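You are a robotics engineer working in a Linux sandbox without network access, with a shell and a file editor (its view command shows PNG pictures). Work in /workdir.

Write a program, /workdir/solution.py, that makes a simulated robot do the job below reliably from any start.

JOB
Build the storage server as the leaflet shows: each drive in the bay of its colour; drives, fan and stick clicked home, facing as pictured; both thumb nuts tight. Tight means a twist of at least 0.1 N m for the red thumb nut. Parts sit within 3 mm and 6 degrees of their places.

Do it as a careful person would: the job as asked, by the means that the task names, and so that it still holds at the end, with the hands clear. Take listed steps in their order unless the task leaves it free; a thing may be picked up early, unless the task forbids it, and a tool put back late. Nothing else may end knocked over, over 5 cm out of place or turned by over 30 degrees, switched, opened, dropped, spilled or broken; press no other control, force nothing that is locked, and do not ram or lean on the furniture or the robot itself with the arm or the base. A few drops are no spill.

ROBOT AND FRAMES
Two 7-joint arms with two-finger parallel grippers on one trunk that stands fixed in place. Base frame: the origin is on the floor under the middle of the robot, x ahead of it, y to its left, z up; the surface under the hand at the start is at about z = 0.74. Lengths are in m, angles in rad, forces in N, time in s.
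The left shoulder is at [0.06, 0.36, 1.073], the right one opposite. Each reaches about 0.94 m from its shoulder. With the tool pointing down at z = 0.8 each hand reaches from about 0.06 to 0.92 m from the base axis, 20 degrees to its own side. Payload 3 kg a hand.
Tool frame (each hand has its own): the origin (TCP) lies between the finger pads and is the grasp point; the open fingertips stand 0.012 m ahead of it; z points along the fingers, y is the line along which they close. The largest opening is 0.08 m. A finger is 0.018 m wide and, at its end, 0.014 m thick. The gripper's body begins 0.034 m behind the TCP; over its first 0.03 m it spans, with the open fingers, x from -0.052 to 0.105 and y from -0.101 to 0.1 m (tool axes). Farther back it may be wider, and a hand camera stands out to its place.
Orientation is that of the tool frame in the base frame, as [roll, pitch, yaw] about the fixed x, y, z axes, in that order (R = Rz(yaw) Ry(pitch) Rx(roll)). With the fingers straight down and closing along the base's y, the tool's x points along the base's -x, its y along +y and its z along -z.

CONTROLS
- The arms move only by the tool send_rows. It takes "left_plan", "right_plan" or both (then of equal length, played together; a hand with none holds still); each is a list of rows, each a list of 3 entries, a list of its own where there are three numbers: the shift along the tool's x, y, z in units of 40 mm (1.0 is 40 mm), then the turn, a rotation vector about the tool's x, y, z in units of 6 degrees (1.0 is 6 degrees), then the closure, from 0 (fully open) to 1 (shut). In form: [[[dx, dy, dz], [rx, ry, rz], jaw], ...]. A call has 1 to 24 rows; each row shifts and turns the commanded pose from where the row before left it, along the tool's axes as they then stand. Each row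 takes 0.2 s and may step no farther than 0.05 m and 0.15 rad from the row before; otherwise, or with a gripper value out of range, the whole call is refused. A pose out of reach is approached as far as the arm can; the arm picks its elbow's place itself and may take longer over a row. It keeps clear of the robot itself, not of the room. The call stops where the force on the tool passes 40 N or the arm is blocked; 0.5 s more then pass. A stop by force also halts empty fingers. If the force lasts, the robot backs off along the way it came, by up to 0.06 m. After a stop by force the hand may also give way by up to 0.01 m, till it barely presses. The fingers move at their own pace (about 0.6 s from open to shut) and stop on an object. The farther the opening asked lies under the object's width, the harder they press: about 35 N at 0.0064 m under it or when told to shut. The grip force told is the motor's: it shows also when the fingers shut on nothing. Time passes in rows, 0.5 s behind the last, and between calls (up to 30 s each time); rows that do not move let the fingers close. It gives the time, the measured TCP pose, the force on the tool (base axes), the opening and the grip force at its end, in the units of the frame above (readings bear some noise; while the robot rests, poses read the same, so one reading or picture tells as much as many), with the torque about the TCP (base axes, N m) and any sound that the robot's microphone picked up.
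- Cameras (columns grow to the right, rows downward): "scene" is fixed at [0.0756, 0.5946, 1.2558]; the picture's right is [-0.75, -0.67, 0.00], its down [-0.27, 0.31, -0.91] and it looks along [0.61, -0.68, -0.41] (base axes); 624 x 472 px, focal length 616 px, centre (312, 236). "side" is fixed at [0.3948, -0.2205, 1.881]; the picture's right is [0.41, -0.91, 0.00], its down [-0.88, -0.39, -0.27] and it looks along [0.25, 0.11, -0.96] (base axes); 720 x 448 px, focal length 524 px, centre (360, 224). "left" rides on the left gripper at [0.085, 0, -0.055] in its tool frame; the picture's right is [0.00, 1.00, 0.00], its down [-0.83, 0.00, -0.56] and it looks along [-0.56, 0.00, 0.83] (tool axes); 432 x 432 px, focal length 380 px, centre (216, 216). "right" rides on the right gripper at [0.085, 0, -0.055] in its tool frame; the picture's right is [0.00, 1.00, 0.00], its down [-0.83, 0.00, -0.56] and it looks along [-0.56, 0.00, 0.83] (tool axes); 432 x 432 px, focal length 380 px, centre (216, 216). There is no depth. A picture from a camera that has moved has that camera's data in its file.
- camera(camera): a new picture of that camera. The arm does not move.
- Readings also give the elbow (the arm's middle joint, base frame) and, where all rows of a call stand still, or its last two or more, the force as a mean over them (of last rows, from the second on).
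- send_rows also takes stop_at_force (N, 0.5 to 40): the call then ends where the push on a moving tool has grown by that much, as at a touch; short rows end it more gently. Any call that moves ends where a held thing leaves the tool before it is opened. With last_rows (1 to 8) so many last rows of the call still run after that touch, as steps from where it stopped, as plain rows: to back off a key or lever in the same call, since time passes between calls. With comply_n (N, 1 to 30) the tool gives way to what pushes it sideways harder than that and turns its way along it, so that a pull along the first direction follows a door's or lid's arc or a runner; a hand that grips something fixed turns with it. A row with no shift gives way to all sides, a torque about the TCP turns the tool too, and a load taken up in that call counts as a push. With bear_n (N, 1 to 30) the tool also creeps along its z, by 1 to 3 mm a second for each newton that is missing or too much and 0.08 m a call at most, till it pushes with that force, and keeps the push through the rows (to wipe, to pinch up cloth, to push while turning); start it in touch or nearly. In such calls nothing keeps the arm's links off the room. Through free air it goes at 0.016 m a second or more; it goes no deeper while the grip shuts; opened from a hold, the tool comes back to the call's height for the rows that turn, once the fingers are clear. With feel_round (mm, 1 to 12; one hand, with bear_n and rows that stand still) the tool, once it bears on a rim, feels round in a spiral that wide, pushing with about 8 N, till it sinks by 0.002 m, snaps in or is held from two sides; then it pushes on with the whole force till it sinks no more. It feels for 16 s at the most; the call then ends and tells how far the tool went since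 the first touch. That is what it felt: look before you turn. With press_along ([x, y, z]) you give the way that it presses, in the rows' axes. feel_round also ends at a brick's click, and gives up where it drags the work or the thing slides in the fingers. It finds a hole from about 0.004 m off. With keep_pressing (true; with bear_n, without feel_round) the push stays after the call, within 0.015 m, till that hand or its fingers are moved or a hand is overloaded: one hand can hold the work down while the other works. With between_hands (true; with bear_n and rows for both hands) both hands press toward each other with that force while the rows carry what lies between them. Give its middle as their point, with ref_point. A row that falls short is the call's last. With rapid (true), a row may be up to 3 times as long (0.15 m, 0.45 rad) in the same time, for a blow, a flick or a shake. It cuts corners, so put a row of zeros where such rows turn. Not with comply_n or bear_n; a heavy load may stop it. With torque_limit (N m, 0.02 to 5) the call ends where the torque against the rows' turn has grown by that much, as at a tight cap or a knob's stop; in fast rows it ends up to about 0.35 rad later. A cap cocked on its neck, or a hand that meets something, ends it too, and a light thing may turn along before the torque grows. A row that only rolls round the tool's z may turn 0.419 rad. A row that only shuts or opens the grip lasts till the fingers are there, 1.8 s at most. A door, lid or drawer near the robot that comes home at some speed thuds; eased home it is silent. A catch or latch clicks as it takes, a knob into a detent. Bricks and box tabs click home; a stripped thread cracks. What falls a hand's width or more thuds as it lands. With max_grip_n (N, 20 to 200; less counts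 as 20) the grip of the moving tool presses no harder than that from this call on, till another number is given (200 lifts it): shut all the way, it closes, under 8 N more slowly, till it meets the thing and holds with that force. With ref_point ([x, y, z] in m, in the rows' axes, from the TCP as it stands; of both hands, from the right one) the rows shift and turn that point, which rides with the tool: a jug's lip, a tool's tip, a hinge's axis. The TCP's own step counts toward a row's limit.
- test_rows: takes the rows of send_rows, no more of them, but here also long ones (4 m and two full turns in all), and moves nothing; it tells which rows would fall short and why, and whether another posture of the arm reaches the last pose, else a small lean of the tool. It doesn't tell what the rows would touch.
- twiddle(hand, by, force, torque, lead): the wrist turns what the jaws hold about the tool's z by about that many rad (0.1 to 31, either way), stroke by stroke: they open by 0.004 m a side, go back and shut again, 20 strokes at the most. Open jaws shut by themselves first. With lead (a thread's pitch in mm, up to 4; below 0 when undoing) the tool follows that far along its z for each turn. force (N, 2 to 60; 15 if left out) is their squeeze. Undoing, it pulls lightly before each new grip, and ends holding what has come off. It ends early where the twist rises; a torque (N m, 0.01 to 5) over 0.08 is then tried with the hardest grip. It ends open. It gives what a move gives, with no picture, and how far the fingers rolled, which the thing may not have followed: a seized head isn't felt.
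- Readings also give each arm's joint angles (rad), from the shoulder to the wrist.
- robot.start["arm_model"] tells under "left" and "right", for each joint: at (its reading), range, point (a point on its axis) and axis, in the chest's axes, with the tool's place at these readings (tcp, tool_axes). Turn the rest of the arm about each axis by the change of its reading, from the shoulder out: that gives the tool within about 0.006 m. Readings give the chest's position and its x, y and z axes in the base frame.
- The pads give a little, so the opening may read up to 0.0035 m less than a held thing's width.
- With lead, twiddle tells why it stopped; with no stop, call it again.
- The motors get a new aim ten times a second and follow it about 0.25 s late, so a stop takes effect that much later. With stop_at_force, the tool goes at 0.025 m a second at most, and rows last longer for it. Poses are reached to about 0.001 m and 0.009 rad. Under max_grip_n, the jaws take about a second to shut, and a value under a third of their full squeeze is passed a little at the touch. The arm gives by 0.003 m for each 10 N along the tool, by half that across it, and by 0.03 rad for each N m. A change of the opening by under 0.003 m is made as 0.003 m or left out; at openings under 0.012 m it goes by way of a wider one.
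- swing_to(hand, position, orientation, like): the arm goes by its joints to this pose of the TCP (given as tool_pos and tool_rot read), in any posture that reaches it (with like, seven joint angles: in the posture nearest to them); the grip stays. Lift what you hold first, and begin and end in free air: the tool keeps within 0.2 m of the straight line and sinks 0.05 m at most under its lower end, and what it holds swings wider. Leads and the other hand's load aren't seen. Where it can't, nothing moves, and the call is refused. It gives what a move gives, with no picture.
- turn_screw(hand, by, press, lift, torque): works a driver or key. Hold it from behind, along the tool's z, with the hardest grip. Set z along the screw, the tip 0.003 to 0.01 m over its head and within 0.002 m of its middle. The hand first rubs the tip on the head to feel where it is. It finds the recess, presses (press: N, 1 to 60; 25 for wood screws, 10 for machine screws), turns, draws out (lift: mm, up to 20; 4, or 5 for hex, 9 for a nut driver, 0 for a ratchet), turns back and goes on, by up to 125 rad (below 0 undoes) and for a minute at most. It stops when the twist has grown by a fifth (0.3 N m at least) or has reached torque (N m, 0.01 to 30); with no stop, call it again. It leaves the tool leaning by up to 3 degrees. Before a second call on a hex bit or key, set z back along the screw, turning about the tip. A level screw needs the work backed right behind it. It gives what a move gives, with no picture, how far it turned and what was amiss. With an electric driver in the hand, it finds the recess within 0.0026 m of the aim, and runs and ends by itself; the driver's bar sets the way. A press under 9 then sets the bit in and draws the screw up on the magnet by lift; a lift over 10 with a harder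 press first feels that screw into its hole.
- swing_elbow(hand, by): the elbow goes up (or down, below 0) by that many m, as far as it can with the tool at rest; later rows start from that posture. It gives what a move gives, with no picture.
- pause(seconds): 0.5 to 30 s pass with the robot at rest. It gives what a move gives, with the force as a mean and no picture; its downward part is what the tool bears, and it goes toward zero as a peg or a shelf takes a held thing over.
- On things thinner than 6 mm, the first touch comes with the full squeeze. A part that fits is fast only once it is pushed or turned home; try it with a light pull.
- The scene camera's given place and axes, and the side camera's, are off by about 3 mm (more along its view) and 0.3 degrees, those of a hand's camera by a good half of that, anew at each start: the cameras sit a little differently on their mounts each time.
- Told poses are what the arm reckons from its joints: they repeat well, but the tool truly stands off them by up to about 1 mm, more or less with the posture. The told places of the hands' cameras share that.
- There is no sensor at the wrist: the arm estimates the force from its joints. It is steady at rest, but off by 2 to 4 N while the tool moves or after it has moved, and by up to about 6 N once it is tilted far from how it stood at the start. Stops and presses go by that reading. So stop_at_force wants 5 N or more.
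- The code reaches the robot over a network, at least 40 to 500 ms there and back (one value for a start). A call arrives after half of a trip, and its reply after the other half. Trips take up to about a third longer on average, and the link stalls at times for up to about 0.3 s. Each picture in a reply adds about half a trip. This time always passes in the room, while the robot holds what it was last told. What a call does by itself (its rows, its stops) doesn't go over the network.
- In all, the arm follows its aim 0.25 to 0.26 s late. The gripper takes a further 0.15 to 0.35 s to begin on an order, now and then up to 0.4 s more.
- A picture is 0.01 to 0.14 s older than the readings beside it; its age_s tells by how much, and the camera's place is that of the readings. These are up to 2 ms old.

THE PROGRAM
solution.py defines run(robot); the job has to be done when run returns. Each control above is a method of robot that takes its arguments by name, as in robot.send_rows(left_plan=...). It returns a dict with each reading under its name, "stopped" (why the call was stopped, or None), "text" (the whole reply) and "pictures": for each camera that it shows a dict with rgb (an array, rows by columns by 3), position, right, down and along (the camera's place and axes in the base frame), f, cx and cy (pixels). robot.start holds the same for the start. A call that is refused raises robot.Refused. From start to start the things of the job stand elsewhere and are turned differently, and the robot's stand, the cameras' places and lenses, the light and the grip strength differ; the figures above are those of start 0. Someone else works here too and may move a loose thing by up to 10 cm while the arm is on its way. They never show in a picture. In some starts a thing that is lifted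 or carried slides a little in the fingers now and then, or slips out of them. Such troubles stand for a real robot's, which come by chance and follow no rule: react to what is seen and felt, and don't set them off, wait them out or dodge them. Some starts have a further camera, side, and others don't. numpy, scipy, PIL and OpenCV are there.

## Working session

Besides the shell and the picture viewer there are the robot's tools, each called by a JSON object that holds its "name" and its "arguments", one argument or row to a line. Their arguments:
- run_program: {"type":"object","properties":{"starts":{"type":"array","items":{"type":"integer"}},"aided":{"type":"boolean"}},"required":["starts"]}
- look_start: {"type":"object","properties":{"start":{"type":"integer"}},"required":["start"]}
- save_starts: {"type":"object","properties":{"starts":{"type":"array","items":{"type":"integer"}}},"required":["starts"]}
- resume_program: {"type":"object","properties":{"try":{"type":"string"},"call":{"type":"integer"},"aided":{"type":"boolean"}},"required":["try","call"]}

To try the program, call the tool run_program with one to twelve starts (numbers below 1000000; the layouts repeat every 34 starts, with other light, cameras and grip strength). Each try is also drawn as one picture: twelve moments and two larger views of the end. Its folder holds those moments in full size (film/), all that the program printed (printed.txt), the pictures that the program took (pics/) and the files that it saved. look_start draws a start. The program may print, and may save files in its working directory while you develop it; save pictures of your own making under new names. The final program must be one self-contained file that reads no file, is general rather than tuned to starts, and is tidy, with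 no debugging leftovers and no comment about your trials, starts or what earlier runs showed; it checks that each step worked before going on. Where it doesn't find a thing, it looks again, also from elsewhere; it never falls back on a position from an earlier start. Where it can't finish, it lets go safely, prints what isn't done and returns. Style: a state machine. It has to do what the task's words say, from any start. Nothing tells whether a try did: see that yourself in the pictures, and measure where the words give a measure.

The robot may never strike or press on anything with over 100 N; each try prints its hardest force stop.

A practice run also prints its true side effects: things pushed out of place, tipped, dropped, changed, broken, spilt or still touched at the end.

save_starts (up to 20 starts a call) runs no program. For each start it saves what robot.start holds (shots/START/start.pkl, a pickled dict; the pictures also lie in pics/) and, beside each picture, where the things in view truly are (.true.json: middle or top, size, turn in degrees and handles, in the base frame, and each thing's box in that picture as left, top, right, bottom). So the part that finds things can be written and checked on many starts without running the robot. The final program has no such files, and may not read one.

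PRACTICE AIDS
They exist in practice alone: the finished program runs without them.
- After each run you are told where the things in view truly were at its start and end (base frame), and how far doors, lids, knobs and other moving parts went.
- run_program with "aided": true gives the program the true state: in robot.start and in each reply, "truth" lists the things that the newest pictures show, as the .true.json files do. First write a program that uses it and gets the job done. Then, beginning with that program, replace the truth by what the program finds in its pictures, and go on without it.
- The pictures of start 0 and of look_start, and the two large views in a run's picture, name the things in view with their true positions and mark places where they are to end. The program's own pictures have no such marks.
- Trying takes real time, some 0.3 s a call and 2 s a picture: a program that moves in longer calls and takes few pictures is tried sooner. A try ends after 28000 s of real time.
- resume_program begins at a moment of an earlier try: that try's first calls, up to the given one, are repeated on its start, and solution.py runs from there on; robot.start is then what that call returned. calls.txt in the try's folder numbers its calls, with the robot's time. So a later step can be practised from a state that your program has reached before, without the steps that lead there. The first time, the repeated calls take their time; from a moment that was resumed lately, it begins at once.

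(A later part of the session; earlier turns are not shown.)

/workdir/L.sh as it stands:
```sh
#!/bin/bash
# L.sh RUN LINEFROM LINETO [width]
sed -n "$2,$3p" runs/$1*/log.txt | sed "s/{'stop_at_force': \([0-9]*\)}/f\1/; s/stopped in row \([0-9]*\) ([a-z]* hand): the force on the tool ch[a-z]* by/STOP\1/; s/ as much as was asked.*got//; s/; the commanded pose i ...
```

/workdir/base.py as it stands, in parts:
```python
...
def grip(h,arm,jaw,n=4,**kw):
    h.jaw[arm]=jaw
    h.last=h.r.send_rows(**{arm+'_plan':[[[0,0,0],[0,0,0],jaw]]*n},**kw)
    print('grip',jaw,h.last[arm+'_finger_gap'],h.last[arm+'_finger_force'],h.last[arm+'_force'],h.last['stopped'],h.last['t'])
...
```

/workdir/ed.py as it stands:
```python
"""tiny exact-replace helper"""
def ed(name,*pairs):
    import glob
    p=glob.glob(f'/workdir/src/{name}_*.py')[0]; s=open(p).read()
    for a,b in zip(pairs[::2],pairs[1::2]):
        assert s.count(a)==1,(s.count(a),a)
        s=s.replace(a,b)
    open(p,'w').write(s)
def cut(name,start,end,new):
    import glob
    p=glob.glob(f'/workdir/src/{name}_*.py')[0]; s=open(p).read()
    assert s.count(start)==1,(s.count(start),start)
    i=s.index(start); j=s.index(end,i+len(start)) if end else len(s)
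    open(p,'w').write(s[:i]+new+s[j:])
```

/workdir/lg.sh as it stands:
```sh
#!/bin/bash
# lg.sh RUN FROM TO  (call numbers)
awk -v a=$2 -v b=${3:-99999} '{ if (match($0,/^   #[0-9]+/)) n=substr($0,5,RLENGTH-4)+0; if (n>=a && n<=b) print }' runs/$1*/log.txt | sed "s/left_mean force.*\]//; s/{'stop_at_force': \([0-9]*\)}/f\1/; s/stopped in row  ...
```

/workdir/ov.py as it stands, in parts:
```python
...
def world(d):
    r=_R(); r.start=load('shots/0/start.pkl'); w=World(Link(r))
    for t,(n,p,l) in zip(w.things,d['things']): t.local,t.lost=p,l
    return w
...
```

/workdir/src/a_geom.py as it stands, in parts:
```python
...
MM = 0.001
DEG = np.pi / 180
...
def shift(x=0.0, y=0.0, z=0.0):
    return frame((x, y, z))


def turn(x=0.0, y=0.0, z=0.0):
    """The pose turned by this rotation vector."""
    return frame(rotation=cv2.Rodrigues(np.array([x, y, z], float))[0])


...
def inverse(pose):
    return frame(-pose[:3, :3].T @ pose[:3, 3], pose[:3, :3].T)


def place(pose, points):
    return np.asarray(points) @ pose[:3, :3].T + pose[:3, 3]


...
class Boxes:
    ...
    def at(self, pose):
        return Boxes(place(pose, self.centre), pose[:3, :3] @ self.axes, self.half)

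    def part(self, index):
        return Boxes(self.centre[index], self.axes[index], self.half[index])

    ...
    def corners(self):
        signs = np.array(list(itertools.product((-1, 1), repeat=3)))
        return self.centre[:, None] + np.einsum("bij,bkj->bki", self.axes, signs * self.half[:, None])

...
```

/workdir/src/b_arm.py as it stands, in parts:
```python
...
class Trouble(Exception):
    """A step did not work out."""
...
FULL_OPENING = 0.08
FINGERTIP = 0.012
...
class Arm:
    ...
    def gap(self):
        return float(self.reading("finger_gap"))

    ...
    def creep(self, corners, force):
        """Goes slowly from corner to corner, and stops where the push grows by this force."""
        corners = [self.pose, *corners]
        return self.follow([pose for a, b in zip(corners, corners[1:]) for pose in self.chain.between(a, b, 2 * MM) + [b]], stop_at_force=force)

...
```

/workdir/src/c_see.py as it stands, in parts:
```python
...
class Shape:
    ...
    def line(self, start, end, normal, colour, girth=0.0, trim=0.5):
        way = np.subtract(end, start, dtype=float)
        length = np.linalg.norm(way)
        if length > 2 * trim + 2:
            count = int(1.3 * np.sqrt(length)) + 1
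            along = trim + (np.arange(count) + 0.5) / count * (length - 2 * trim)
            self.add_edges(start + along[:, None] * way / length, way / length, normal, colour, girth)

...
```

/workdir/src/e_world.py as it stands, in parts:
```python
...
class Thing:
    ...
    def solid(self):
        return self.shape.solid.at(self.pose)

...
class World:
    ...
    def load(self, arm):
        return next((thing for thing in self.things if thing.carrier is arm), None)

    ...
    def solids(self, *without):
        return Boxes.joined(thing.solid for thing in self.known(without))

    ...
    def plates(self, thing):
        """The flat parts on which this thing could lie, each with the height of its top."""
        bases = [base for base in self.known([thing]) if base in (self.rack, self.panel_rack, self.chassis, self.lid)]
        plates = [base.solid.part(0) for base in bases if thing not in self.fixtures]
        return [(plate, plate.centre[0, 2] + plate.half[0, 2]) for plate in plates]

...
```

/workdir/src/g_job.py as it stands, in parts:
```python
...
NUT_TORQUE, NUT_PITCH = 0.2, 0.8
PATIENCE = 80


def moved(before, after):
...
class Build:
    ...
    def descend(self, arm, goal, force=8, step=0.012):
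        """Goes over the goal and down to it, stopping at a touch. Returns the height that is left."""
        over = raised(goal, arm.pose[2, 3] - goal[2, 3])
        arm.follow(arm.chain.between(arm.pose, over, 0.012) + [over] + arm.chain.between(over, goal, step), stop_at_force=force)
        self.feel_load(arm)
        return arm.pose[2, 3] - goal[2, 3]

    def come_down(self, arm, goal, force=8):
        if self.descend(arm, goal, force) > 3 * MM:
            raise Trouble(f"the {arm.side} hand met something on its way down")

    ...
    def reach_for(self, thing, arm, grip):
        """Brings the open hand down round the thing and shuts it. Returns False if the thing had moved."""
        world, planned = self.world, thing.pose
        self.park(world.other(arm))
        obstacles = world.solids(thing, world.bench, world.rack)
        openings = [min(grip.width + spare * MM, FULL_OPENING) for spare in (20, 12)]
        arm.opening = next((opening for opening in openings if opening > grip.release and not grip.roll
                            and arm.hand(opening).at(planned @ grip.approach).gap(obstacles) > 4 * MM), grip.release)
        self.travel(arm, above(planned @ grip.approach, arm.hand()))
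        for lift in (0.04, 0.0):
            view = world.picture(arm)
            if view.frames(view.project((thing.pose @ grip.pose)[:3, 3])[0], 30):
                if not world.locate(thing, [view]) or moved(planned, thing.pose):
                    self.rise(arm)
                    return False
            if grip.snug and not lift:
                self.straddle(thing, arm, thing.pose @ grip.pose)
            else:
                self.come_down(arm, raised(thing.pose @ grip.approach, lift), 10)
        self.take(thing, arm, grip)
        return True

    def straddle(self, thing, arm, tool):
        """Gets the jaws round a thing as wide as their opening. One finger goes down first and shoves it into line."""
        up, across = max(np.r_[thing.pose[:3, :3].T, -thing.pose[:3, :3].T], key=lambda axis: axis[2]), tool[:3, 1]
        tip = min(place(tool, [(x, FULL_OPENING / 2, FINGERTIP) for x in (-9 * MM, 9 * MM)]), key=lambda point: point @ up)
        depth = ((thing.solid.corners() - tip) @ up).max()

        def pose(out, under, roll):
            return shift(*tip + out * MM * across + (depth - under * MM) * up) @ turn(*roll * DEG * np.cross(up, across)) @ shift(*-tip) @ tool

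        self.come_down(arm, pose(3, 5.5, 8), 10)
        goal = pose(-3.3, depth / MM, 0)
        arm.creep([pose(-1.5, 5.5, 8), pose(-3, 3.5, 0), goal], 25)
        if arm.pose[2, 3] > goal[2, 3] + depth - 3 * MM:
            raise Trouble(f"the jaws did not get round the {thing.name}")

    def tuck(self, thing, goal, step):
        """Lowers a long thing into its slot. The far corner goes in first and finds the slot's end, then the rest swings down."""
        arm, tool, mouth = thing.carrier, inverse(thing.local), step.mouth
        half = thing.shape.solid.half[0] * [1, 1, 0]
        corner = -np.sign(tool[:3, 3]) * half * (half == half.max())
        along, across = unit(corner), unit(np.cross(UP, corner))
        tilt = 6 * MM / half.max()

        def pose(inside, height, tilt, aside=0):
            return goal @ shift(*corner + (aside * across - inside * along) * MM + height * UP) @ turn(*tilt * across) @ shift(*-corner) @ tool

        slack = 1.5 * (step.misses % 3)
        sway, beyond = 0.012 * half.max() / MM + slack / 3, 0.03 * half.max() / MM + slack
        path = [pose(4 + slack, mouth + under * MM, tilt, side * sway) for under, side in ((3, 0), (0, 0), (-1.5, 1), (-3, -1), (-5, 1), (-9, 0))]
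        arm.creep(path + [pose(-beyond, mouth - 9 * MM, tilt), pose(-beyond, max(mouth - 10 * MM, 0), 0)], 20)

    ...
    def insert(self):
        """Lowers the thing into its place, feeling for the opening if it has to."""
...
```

```bash
cd /workdir && grep -h "RESULT\|swing\|TROUB" runs/036*/log.txt | cut -c1-200; ./lg.sh 036_start129 17 45 120 | grep -v locate
```

```text
RESULT old tilt 1 touch 0.0 under 1.5 F [-1.9  0.1 12.2]
RESULT (2, 1.3, 4) tilt 0 touch 3.1 under 1.3 F [-4.4  4.  19.3]
RESULT (1.2, 0.8, 4) tilt 0 touch 1.3 under 7.0 F [-0.9  0.6  1.3]
RESULT (3, 2.5, 4) tilt 1 touch 4.4 under 6.7 F [ 0.4 -5.   5.3]
TROUBLE the left hand met something on its way down
RESULT (2, 1.3, 4) tilt 30 touch 3.4 under 7.3 F [-1.2 -0.9  2.2]
TROUBLE the right hand met something on its way down
RESULT (2, 1.3, 4) tilt 1 touch 3.5 under 7.1 F [-1.3 -0.4  6. ]
RESULT old tilt 1 touch 0.0 under 5.4 F [0.4 0.5 2.9]
   #27 t97 r swing_to {'position': [0.4518, -0.5011, 1.118], 'orientation': [3.138, 0.002, -3.142], 'like': [-0.3468855016083387, -0.43501845280305207, -0.0001510485387480974, 2.3954277133464834, 0.00
 #17 t69 l 13 f10 p[564.6 13.6 64. ] F[-0.7 -0.5 -0.3] gap80.1/0 
 #19 t72 l 8 f10 p[567.2 8.4 37. ] F[-0.6 -0.3 0.5] gap80.1/0 
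 #20 t77 l 24 f36 p[564.8 14.6 37. ] F[-0.1 -1.2 5.4] gap79.8/0 
 #21 t78 l 4 f36 p[564.9 14.4 36.5] F[-1.9 0.1 12.2] gap80.1/0 
RESULT old tilt 1 touch 0.0 under 1.5 F [-1.9 0.1 12.2]
 #22 t84 l 24 f30 p[566.9 10.9 32.5] F[-1. 1. -0.6] gap80.1/0 
 #23 t85 l 5 f30 p[567.1 10.8 39.9] F[-1.3 0.4 -1.2] gap80.1/0 
 #24 t87 l 5 f8 p[567.3 11.2 70. ] F[-0.7 -0.3 -1.8] gap80.1/0 
 #26 t91 l 12 p[567.4 11.4 194.3] F[0.1 0. 0. ] gap80.1/0 
 #27 t92 l 2 p[565. 12.7 186.8] F[-1. -0.3 0.2] gap80.1/0 
 #28 t98 l 13 f10 p[563.5 13.8 63.4] F[-0.5 0.2 -0.5] gap80.1/0 
 #30 t100 l 4 f8 p[565.8 12.5 42.6] F[-0.3 0.1 0.3] gap80.1/0 
 #31 t102 l 14 f5 p[566.4 11.6 35.9] F[-0.3 0.5 1.4] gap80.1/0 STOP11
 #32 t104 l 7 f20 p[562.3 17.1 37.1] F[0.5 0. -0.3] gap80.1/0 
 #33 t107 l 10 f36 p[562.4 17. 36.7] F[-4.4 4. 19.3] gap80.1/1 
RESULT (2, 1.3, 4) tilt 0 touch 3.1 under 1.3 F [-4.4 4. 19.3]
 #34 t112 l 24 f30 p[565.7 12.6 32.5] F[0.1 1. 2.1] gap80.1/0 
 #35 t114 l 5 f30 p[565.1 12.3 37.8] F[-0.4 0.1 -0.9] gap80.1/0 
 #36 t116 l 5 f8 p[565.4 12.1 67.4] F[-0.3 -0.2 -1.2] gap80.1/0 
 #38 t119 l 12 p[565.8 13.2 193.7] F[-0.6 0.2 0.2] gap80.1/0 
 #39 t120 l 2 p[565.1 14.1 187. ] F[-0.4 0. 0.1] gap80.1/0 
 #40 t126 l 13 f10 p[565.2 12.6 64. ] F[-0.7 -0.1 -0.2] gap80.1/0 
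 #42 t128 l 4 f8 p[564.9 12.1 41.5] F[-1.3 0.3 0.1] gap80.1/0 
 #43 t131 l 14 f5 p[566.6 12.2 36.8] F[-1.2 1.3 0.3] gap80.1/0 STOP11
 #44 t133 l 8 f20 p[562.1 16.6 37.5] F[-0.7 0.5 -0.2] gap80.1/0 
 #45 t135 l 7 f36 p[562.4 18.2 30.3] F[-0.9 0.6 1.3] gap80.1/0 
RESULT (1.2, 0.8, 4) tilt 0 touch 1.3 under 7.0 F [-0.9 0.6 1.3]
```

```bash
cd /workdir && cat > tmp/e4.py <<'EOF'
import sys; sys.path.insert(0,'/workdir')
from ed import *
cut('g','    def straddle(self, thing, arm, tool):','    def tuck(','''    def straddle(self, thing, arm, tool):
        """Gets the jaws round a thing as wide as their opening.

        With the hand rolled a little, one finger feels the thing's top. The other, beside it, shoves it into line."""
        up = max(np.r_[thing.pose[:3, :3].T, -thing.pose[:3, :3].T], key=lambda axis: axis[2])
        obstacles = self.world.solids(thing, self.world.bench)
        side = max((1, -1), key=lambda side: thing.solid.at(shift(*0.004 * up - 0.012 * side * tool[:3, 1])).gap(obstacles))
        across = side * tool[:3, 1]
        tip = min(place(tool, [(x, side * FULL_OPENING / 2, FINGERTIP) for x in (-9 * MM, 9 * MM)]), key=lambda point: point @ up)
        depth = ((thing.solid.corners() - tip) @ up).max() / MM

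        def pose(out, under, roll=1.5):
            return shift(*tip + (out * across + (depth - under) * up) * MM) @ turn(*roll * DEG * np.cross(up, across)) @ shift(*-tip) @ tool

        def under():
            return depth - (place(arm.pose @ inverse(tool), tip) - tip) @ up / MM

        self.come_down(arm, pose(2.5, -4))
        self.descend(arm, pose(2.5, 7), 5, 1 * MM)
        touch = under()
        for start, end in ((2.5, -4), (-4, -6), (-6, -8), (-8, -10)):
            arm.creep([pose(start, touch - 1), pose(end, touch - 1), pose(end - 0.5, touch + 1), pose(end - 0.5, depth, 0)], 34)
            if under() > touch + 4:
                return
        raise Trouble(f"the jaws did not get round the {thing.name}")

''')
ed('g','''        world, planned = self.world, thing.pose
''','''        world, planned = self.world, thing.pose
        grip.cost += REPEAT_COST
''','PATIENCE = 80\n','PATIENCE = 80\nREPEAT_COST = 0.4\n')
EOF
python tmp/e4.py; for r in 91 93 110; do echo == $r; n=$(grep -n "TROUBLE the thumb nut is not" runs/035_start$r/log.txt | head -1 | cut -d: -f1); m=$(head -$n runs/035_start$r/log.txt | grep -n "plan thumb" | tail -1 | cut -d: -f1); ./L.sh 035_start$r $m $((n+1)) 260 | grep -v "^ locate thumb nut True \[0...\] (.*,0.0 h"; done
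```

```text
== 91
 plan thumb nut seat right cost0.56 tool(574.0,-574.9,13.5 h-174.5 l0.1) goal(669.7,-18.4,137.9 h-90.7 l0.4) 
PICK thumb nut
 #331 t1185 r 24 p[575.6 -575.9 188.5] F[1. 1.4 0. ] gap38.0/0 
 #332 t1187 r 7 p[573.8 -575. 187.3] F[-0.3 -0.7 0.1] gap38.0/0 
 #334 t1193 r 14 f10 p[574.1 -575.3 53.6] F[-0.1 0.9 0.8] gap38.0/0 
 locate thumb nut True [0.8] (575.0,-574.8,0.0 h-84.5 l0.1) d[0. 0.6 0. ][0. 0. -0.]
 #336 t1196 r 6 f10 p[575.5 -574.2 13.6] F[0.3 0.7 1. ] gap38.0/0 
 #337 t1198 r 2 p[575.5 -574.2 13.4] F[0.3 0.7 1. ] gap17.5/22 
 #338 t1200 r 8 f25 p[575.6 -574.6 24.7] F[0.2 -0.7 -2. ] gap17.5/21 
CARRY thumb nut
 #339 t1206 r 24 p[621.9 -302.8 140. ] F[-0.1 -0.1 0.9] gap17.5/20 
 #340 t1210 r 20 p[663.3 -60.3 179.2] F[1.3 -1. 1. ] gap17.1/21 
 #341 t1213 r 5 f12 p[670.8 -18.7 165.8] F[1. -0.1 1.1] gap17.1/20 
 gauge thumb nut 0.57 (670.0,-18.7,152.5 h-90.4 l0.0) d[0. -0.4 0. ][-0.5 -0.2 0. ]
 refine chassis 0.19 (668.0,-135.3,6.1 h-91.2 l0.5) d[1. -0.3 4.6][-0. 0.1 -0.5]
INSERT thumb nut
 #343 t1216 r 9 f9 p[671.2 -19.2 157. ] F[-2.2 -1.5 8.4] gap17.1/21 
SCREW thumb nut
 #344 t1236 r twiddle {'by': 20, 'force': 15, 'torque': 0.2, 'lead': 0.8} p[668.8 -21. 153.9] F[0.4 0.4 0.7] gap4.6/17 fingers rolled: 1.571 | strokes: 2 | stopped: the grip shut on nothing
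 #345 t1238 r 7 p[669. -21.1 186.8] F[-0.6 0.3 -0.1] gap30.4/0 
CHECK thumb nut
 locate thumb nut False [0.05, 0.0, 0.0, 0.0, 0.0, 0.0, 0.0, 0.05, 0.0, 0.0] (670.5,-19.5,142.6 h-91.2 l0.5) d[0. 0. 0.][0. 0. 0.]
TROUBLE the thumb nut is not home
RECOVER thumb nut
== 93
 plan thumb nut seat right cost0.74 tool(708.1,-540.9,13.6 h-60.0 l0.0) goal(667.1,38.9,141.1 h-135.2 l0.5) 
PICK thumb nut
 #368 t1249 r 16 p[708.2 -541.8 187.2] F[-1.5 0.3 0.1] gap37.2/0 
 #370 t1256 r 14 f10 p[707.1 -539.9 53.9] F[-1.5 -1. -0.2] gap37.2/0 
 locate thumb nut True [0.8] (706.9,-539.9,0.0 h-135.0 l0.0) d[0.4 -0.1 0. ][0. -0.2 0. ]
 #372 t1259 r 6 f10 p[707.4 -539.5 13.4] F[-1.8 1. 1.2] gap37.2/0 
 #373 t1260 r 2 p[707.3 -540.2 13.1] F[-1.9 1.3 0.6] gap17.2/30 
 #374 t1263 r 8 f25 p[707.4 -540.3 24.6] F[-1.1 1.7 0.4] gap17.2/30 
CARRY thumb nut
 #375 t1269 r 24 p[667.1 -361.5 40.5] F[0. 0.9 -0.4] gap17.2/30 
 #376 t1274 r 24 p[667.8 -108.5 182.3] F[-2.1 0.6 0.3] gap17.2/30 
 #377 t1276 r 7 p[667.7 -3.7 181.8] F[-1.2 -0.2 0.7] gap17.2/29 
 #378 t1280 r 5 f12 p[667. 38.2 168.5] F[-0.8 -0.2 1.4] gap17.2/30 
 gauge thumb nut 0.53 (667.3,38.0,155.8 h-135.1 l0.4) d[0.3 1. 0.1][0.9 -0.2 0. ]
 refine chassis 0.24 (667.4,-78.6,9.4 h-90.2 l0.5) d[1.4 0. 4.6][0. 0. -0.]
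INSERT thumb nut
 #380 t1282 r 9 f9 p[667.7 37.5 157.1] F[-3.3 0.1 5.8] gap17.2/30 
SCREW thumb nut
 #381 t1347 r twiddle {'by': 20, 'force': 15, 'torque': 0.2, 'lead': 0.8} p[665.8 39.4 151.4] F[-0.8 1.2 -0.1] gap28.1/0 fingers rolled: 19.199 | strokes: 7
 #382 t1411 r twiddle {'by': 20, 'force': 15, 'torque': 0.2, 'lead': 0.8} p[667. 38.9 149.2] F[-1.4 0.6 -0.2] gap28.1/0 fingers rolled: 15.708 | strokes: 6
 #383 t1449 r twiddle {'by': 20, 'force': 15, 'torque': 0.2, 'lead': 0.8} p[665.8 39. 149.4] F[-1.6 0.4 1.1] gap28.1/0 fingers rolled: 4.8 | strokes: 4 | stopped: the twist at the wrist rose to the torque asked for
 #384 t1451 r 8 p[665.8 39. 187.2] F[0. -0.3 -0.6] gap31.1/0 
CHECK thumb nut
 locate thumb nut True [0.66] (657.2,38.6,144.9 h-135.2 l0.6) d[6.2 -7.9 -0.7][0.1 0.1 0. ]
TROUBLE the thumb nut is not home
RECOVER thumb nut
== 110
 plan thumb nut seat right cost0.89 tool(521.2,-278.0,13.5 h179.8 l0.0) goal(618.0,-97.8,136.7 h-75.7 l0.4) 
PICK thumb nut
 #311 t896 r 20 p[519.6 -277.6 186.7] F[-1. 0.5 3. ] gap29.9/0 
 #313 t903 r 14 f10 p[521.3 -278. 53.8] F[-0.5 0.1 2.7] gap29.9/0 
 #315 t906 r 6 f10 p[522. -279.2 13.4] F[-1. 0. 1.8] gap29.9/0 
 #316 t907 r 2 p[522.1 -279.3 13.5] F[-1.1 0.1 1.9] gap17.0/30 
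 #317 t910 r 8 f25 p[522.3 -279.4 24.9] F[-1.1 0.3 1. ] gap17.0/30 
CARRY thumb nut
 #318 t915 r 24 p[617.8 -138.9 137.1] F[-1. -0.2 1.7] gap17.0/30 
 #319 t917 r 5 p[617.3 -97.7 164.3] F[-1.2 -0.4 1.6] gap17.0/30 
 gauge thumb nut 0.6 (617.6,-97.8,151.0 h-75.6 l0.0) d[-0. 0. -0.1][-0.2 0.2 -0. ]
 refine chassis 0.28 (621.6,20.1,6.1 h-90.5 l0.5) d[-0.1 2. 4.1][0. 0. 0.2]
INSERT thumb nut
 #321 t920 r 9 f9 p[621. -98. 157.7] F[-1.1 -0.1 2.2] gap17.0/30 STOP9
SCREW thumb nut
 #322 t941 r twiddle {'by': 20, 'force': 15, 'torque': 0.2, 'lead': 0.8} p[619.7 -96.1 154.5] F[-0.2 0.6 2.7] gap4.1/22 fingers rolled: 1.92 | strokes: 2 | stopped: the grip shut on nothing
 #323 t943 r 7 p[619.5 -96.6 187. ] F[-1. 0. 0.9] gap30.1/0 
CHECK thumb nut
 locate thumb nut False [0.02, 0.0, 0.0, 0.0, 0.0, 0.0, 0.0, 0.34, 0.63, 0.4] (620.4,-97.9,140.6 h-75.5 l0.5) d[0. 0. 0.][0. 0. 0.]
TROUBLE the thumb nut is not home
RECOVER thumb nut
```

```bash
cd /workdir && python - <<'EOF'
from ed import *
ed('e','''        plates = [base.solid.part(0) for base in bases if thing not in self.fixtures]''','''        plates = [base.solid.part(0) for base in bases if thing not in (*self.fixtures, self.chassis)]''')
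EOF
n=$(grep -n "TROUBLE" runs/035_start129/log.txt | head -1 | cut -d: -f1); ./L.sh 035_start129 $((n-8)) $((n+32)) 220 | grep -v "^ #.* [lr] [0-9]* p"; python - <<'EOF'
import pickle,glob
for f in sorted(glob.glob('/workdir/runs/035_start129/v*.pkl'))[-8:]:
    d=pickle.load(open(f,'rb')); print(f[-8:],[(t['centre'],t['yaw'],t.get('tilt')) for t in d['truth'] or [] if 'red taped' in t['name']])
EOF
```

```text
 #157 t430 l 7 f10 p[610.6 160.3 130.9] F[0.2 -0.2 0.8] gap80.1/0 
 locate red drive True [0.84] (611.1,160.5,4.2 h-90.6 l0.2) d[0.2 -0.2 -0. ][0. -0.4 -0.5]
 #159 t433 l 6 f10 p[610.8 160.8 89.9] F[-0.5 -0.5 0.4] gap80.1/0 
 #161 t437 l 8 f25 p[611. 160.3 102.3] F[-0.3 -0.5 -2.8] gap70.0/25 
CARRY red drive
TROUBLE the red drive slipped out
RECOVER red drive
CHOOSE 
SURVEY 
 locate red drive False [0.2, 0.3, 0.29, 0.33, 0.24, 0.43, 0.0, 0.0, 0.0, 0.0, 0.0] (610.2,160.1,174.8 h-90.6 l0.1) d[0. 0. 0.][0. 0. 0.]
 locate red drive False [0.15, 0.18, 0.26, 0.26, 0.31, 0.28, 0.0, 0.0, 0.0, 0.0, 0.35] (610.2,160.1,174.8 h-90.6 l0.1) d[0. 0. 0.][0. 0. 0.]
TROUBLE not found: red drive
RECOVER red drive
CHOOSE 
SURVEY 
v341.pkl []
v343.pkl []
v348.pkl []
v350.pkl []
v352.pkl []
v354.pkl []
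v359.pkl []
v361.pkl []
```

View /workdir/runs/035_start129/film.png

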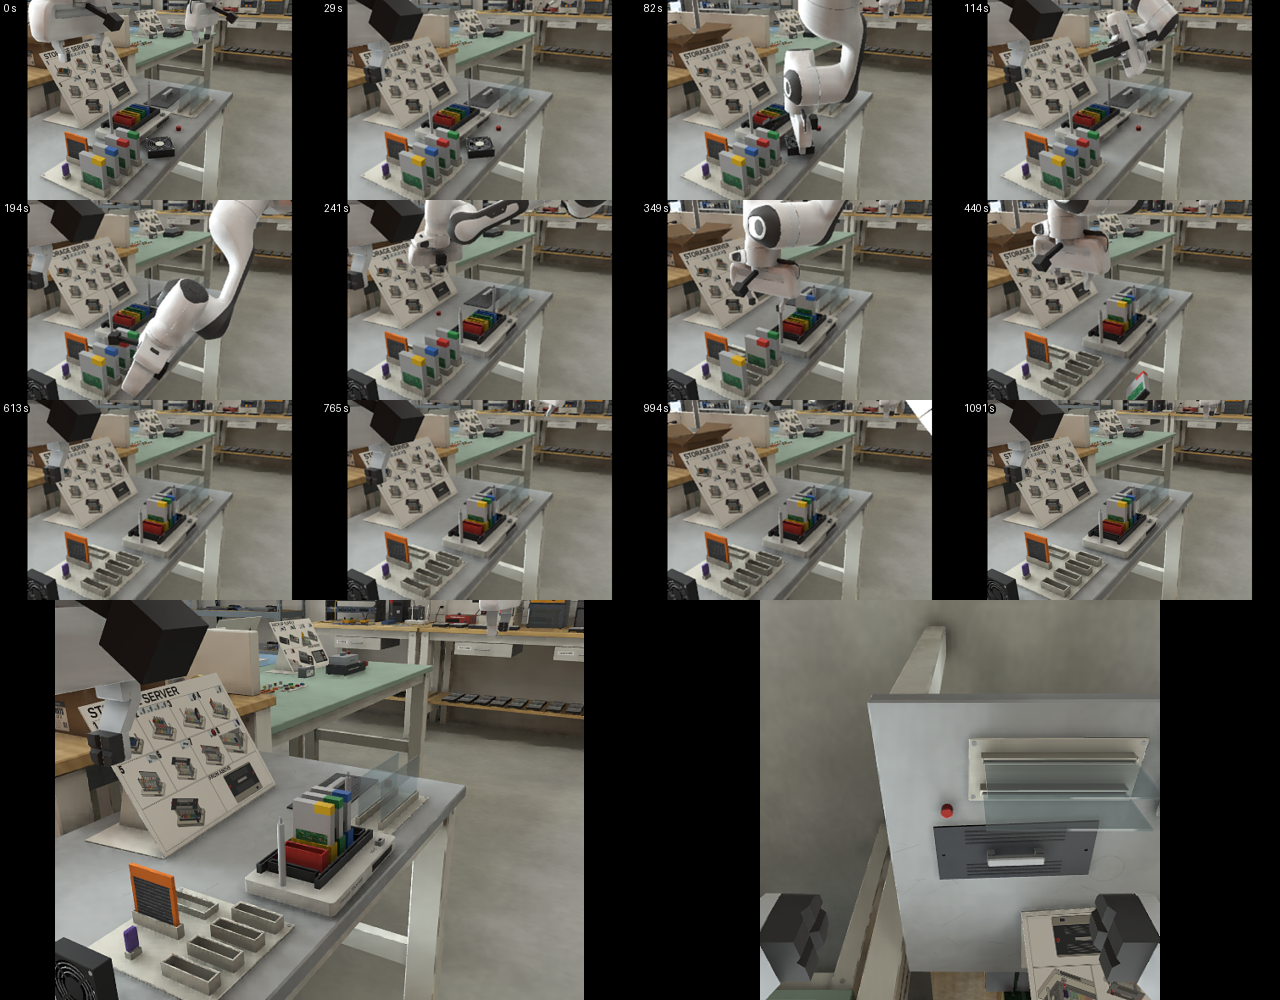

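```bash
cd /workdir && ls && wc -l src/*.py && cat mk.py && cat ed.py
```

```text
L.sh
base.py
dev.py
dev_shape.py
ed.py
ex1.py
ex2.py
ex3.py
ex4.py
ex5.py
ex6.py
ex7.py
h1.py
h2.py
h3.py
h4.py
held.py
lay.py
lg.sh
meas.py
mk.py
mont.py
nutv.py
ov.py
pics
pk.py
rs.py
runs
shots
slides.py
solution.py
src
src_v33
start0
sv.py
t1.py
t10.py
t11.py
t12.py
t13.py
t14.py
t15.py
t16.py
t17.py
t18.py
t19.py
t2.py
t20.py
t21.py
t22.py
t23.py
t24.py
t25.py
t26.py
t27.py
t28.py
t29.py
t3.py
t30.py
t31.py
t32.py
t33.py
t34.py
t35.py
t36.py
t37.py
t38.py
t39.py
t4.py
t40.py
t41.py
t42.py
t43.py
t44.py
t45.py
t46.py
t47.py
t5.py
t6.py
t7.py
t8.py
t9.py
tmp
tp.sh
tplan.py
tr.py
   141 src/a_geom.py
   207 src/b_arm.py
   359 src/c_see.py
   163 src/d_shapes.py
   284 src/e_world.py
   341 src/f_plan.py
   523 src/g_job.py
    91 src/z_dev.py
  2109 total
"""mk.py [final] [stop=EXPR] [resume=DIR:N] [hook=FILE]"""
import sys,glob,pickle
a=dict(x.split('=',1) if '=' in x else (x,1) for x in sys.argv[1:])
src=''.join(open(f).read() for f in sorted(glob.glob('/workdir/src/[a-y]_*.py')))
if 'final' not in a:
    src+=open('/workdir/src/z_dev.py').read()
    src+=f"STOP = {'lambda b, s: '+a['stop'] if 'stop' in a else None}\n"
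    src+=f"CAP = {a.get('cap',800)}\n"
    r=None
    if 'resume' in a:
        d,n=a['resume'].split(':'); r=pickle.load(open(f'/workdir/runs/{d}/s{int(n):03d}.pkl','rb')); r['n']=int(n)
        r=pickle.dumps(r)
    src+=f"RESUME = {r!r}\n"
    if 'hook' in a: src+=open(a['hook']).read()
compile(src,'s','exec'); open('/workdir/solution.py','w').write(src); print(len(src.split('\n')),'lines')
"""tiny exact-replace helper"""
def ed(name,*pairs):
    import glob
    p=glob.glob(f'/workdir/src/{name}_*.py')[0]; s=open(p).read()
    for a,b in zip(pairs[::2],pairs[1::2]):
        assert s.count(a)==1,(s.count(a),a)
        s=s.replace(a,b)
    open(p,'w').write(s)
def cut(name,start,end,new):
    import glob
    p=glob.glob(f'/workdir/src/{name}_*.py')[0]; s=open(p).read()
    assert s.count(start)==1,(s.count(start),start)
    i=s.index(start); j=s.index(end,i+len(start)) if end else len(s)
    open(p,'w').write(s[:i]+new+s[j:])
```

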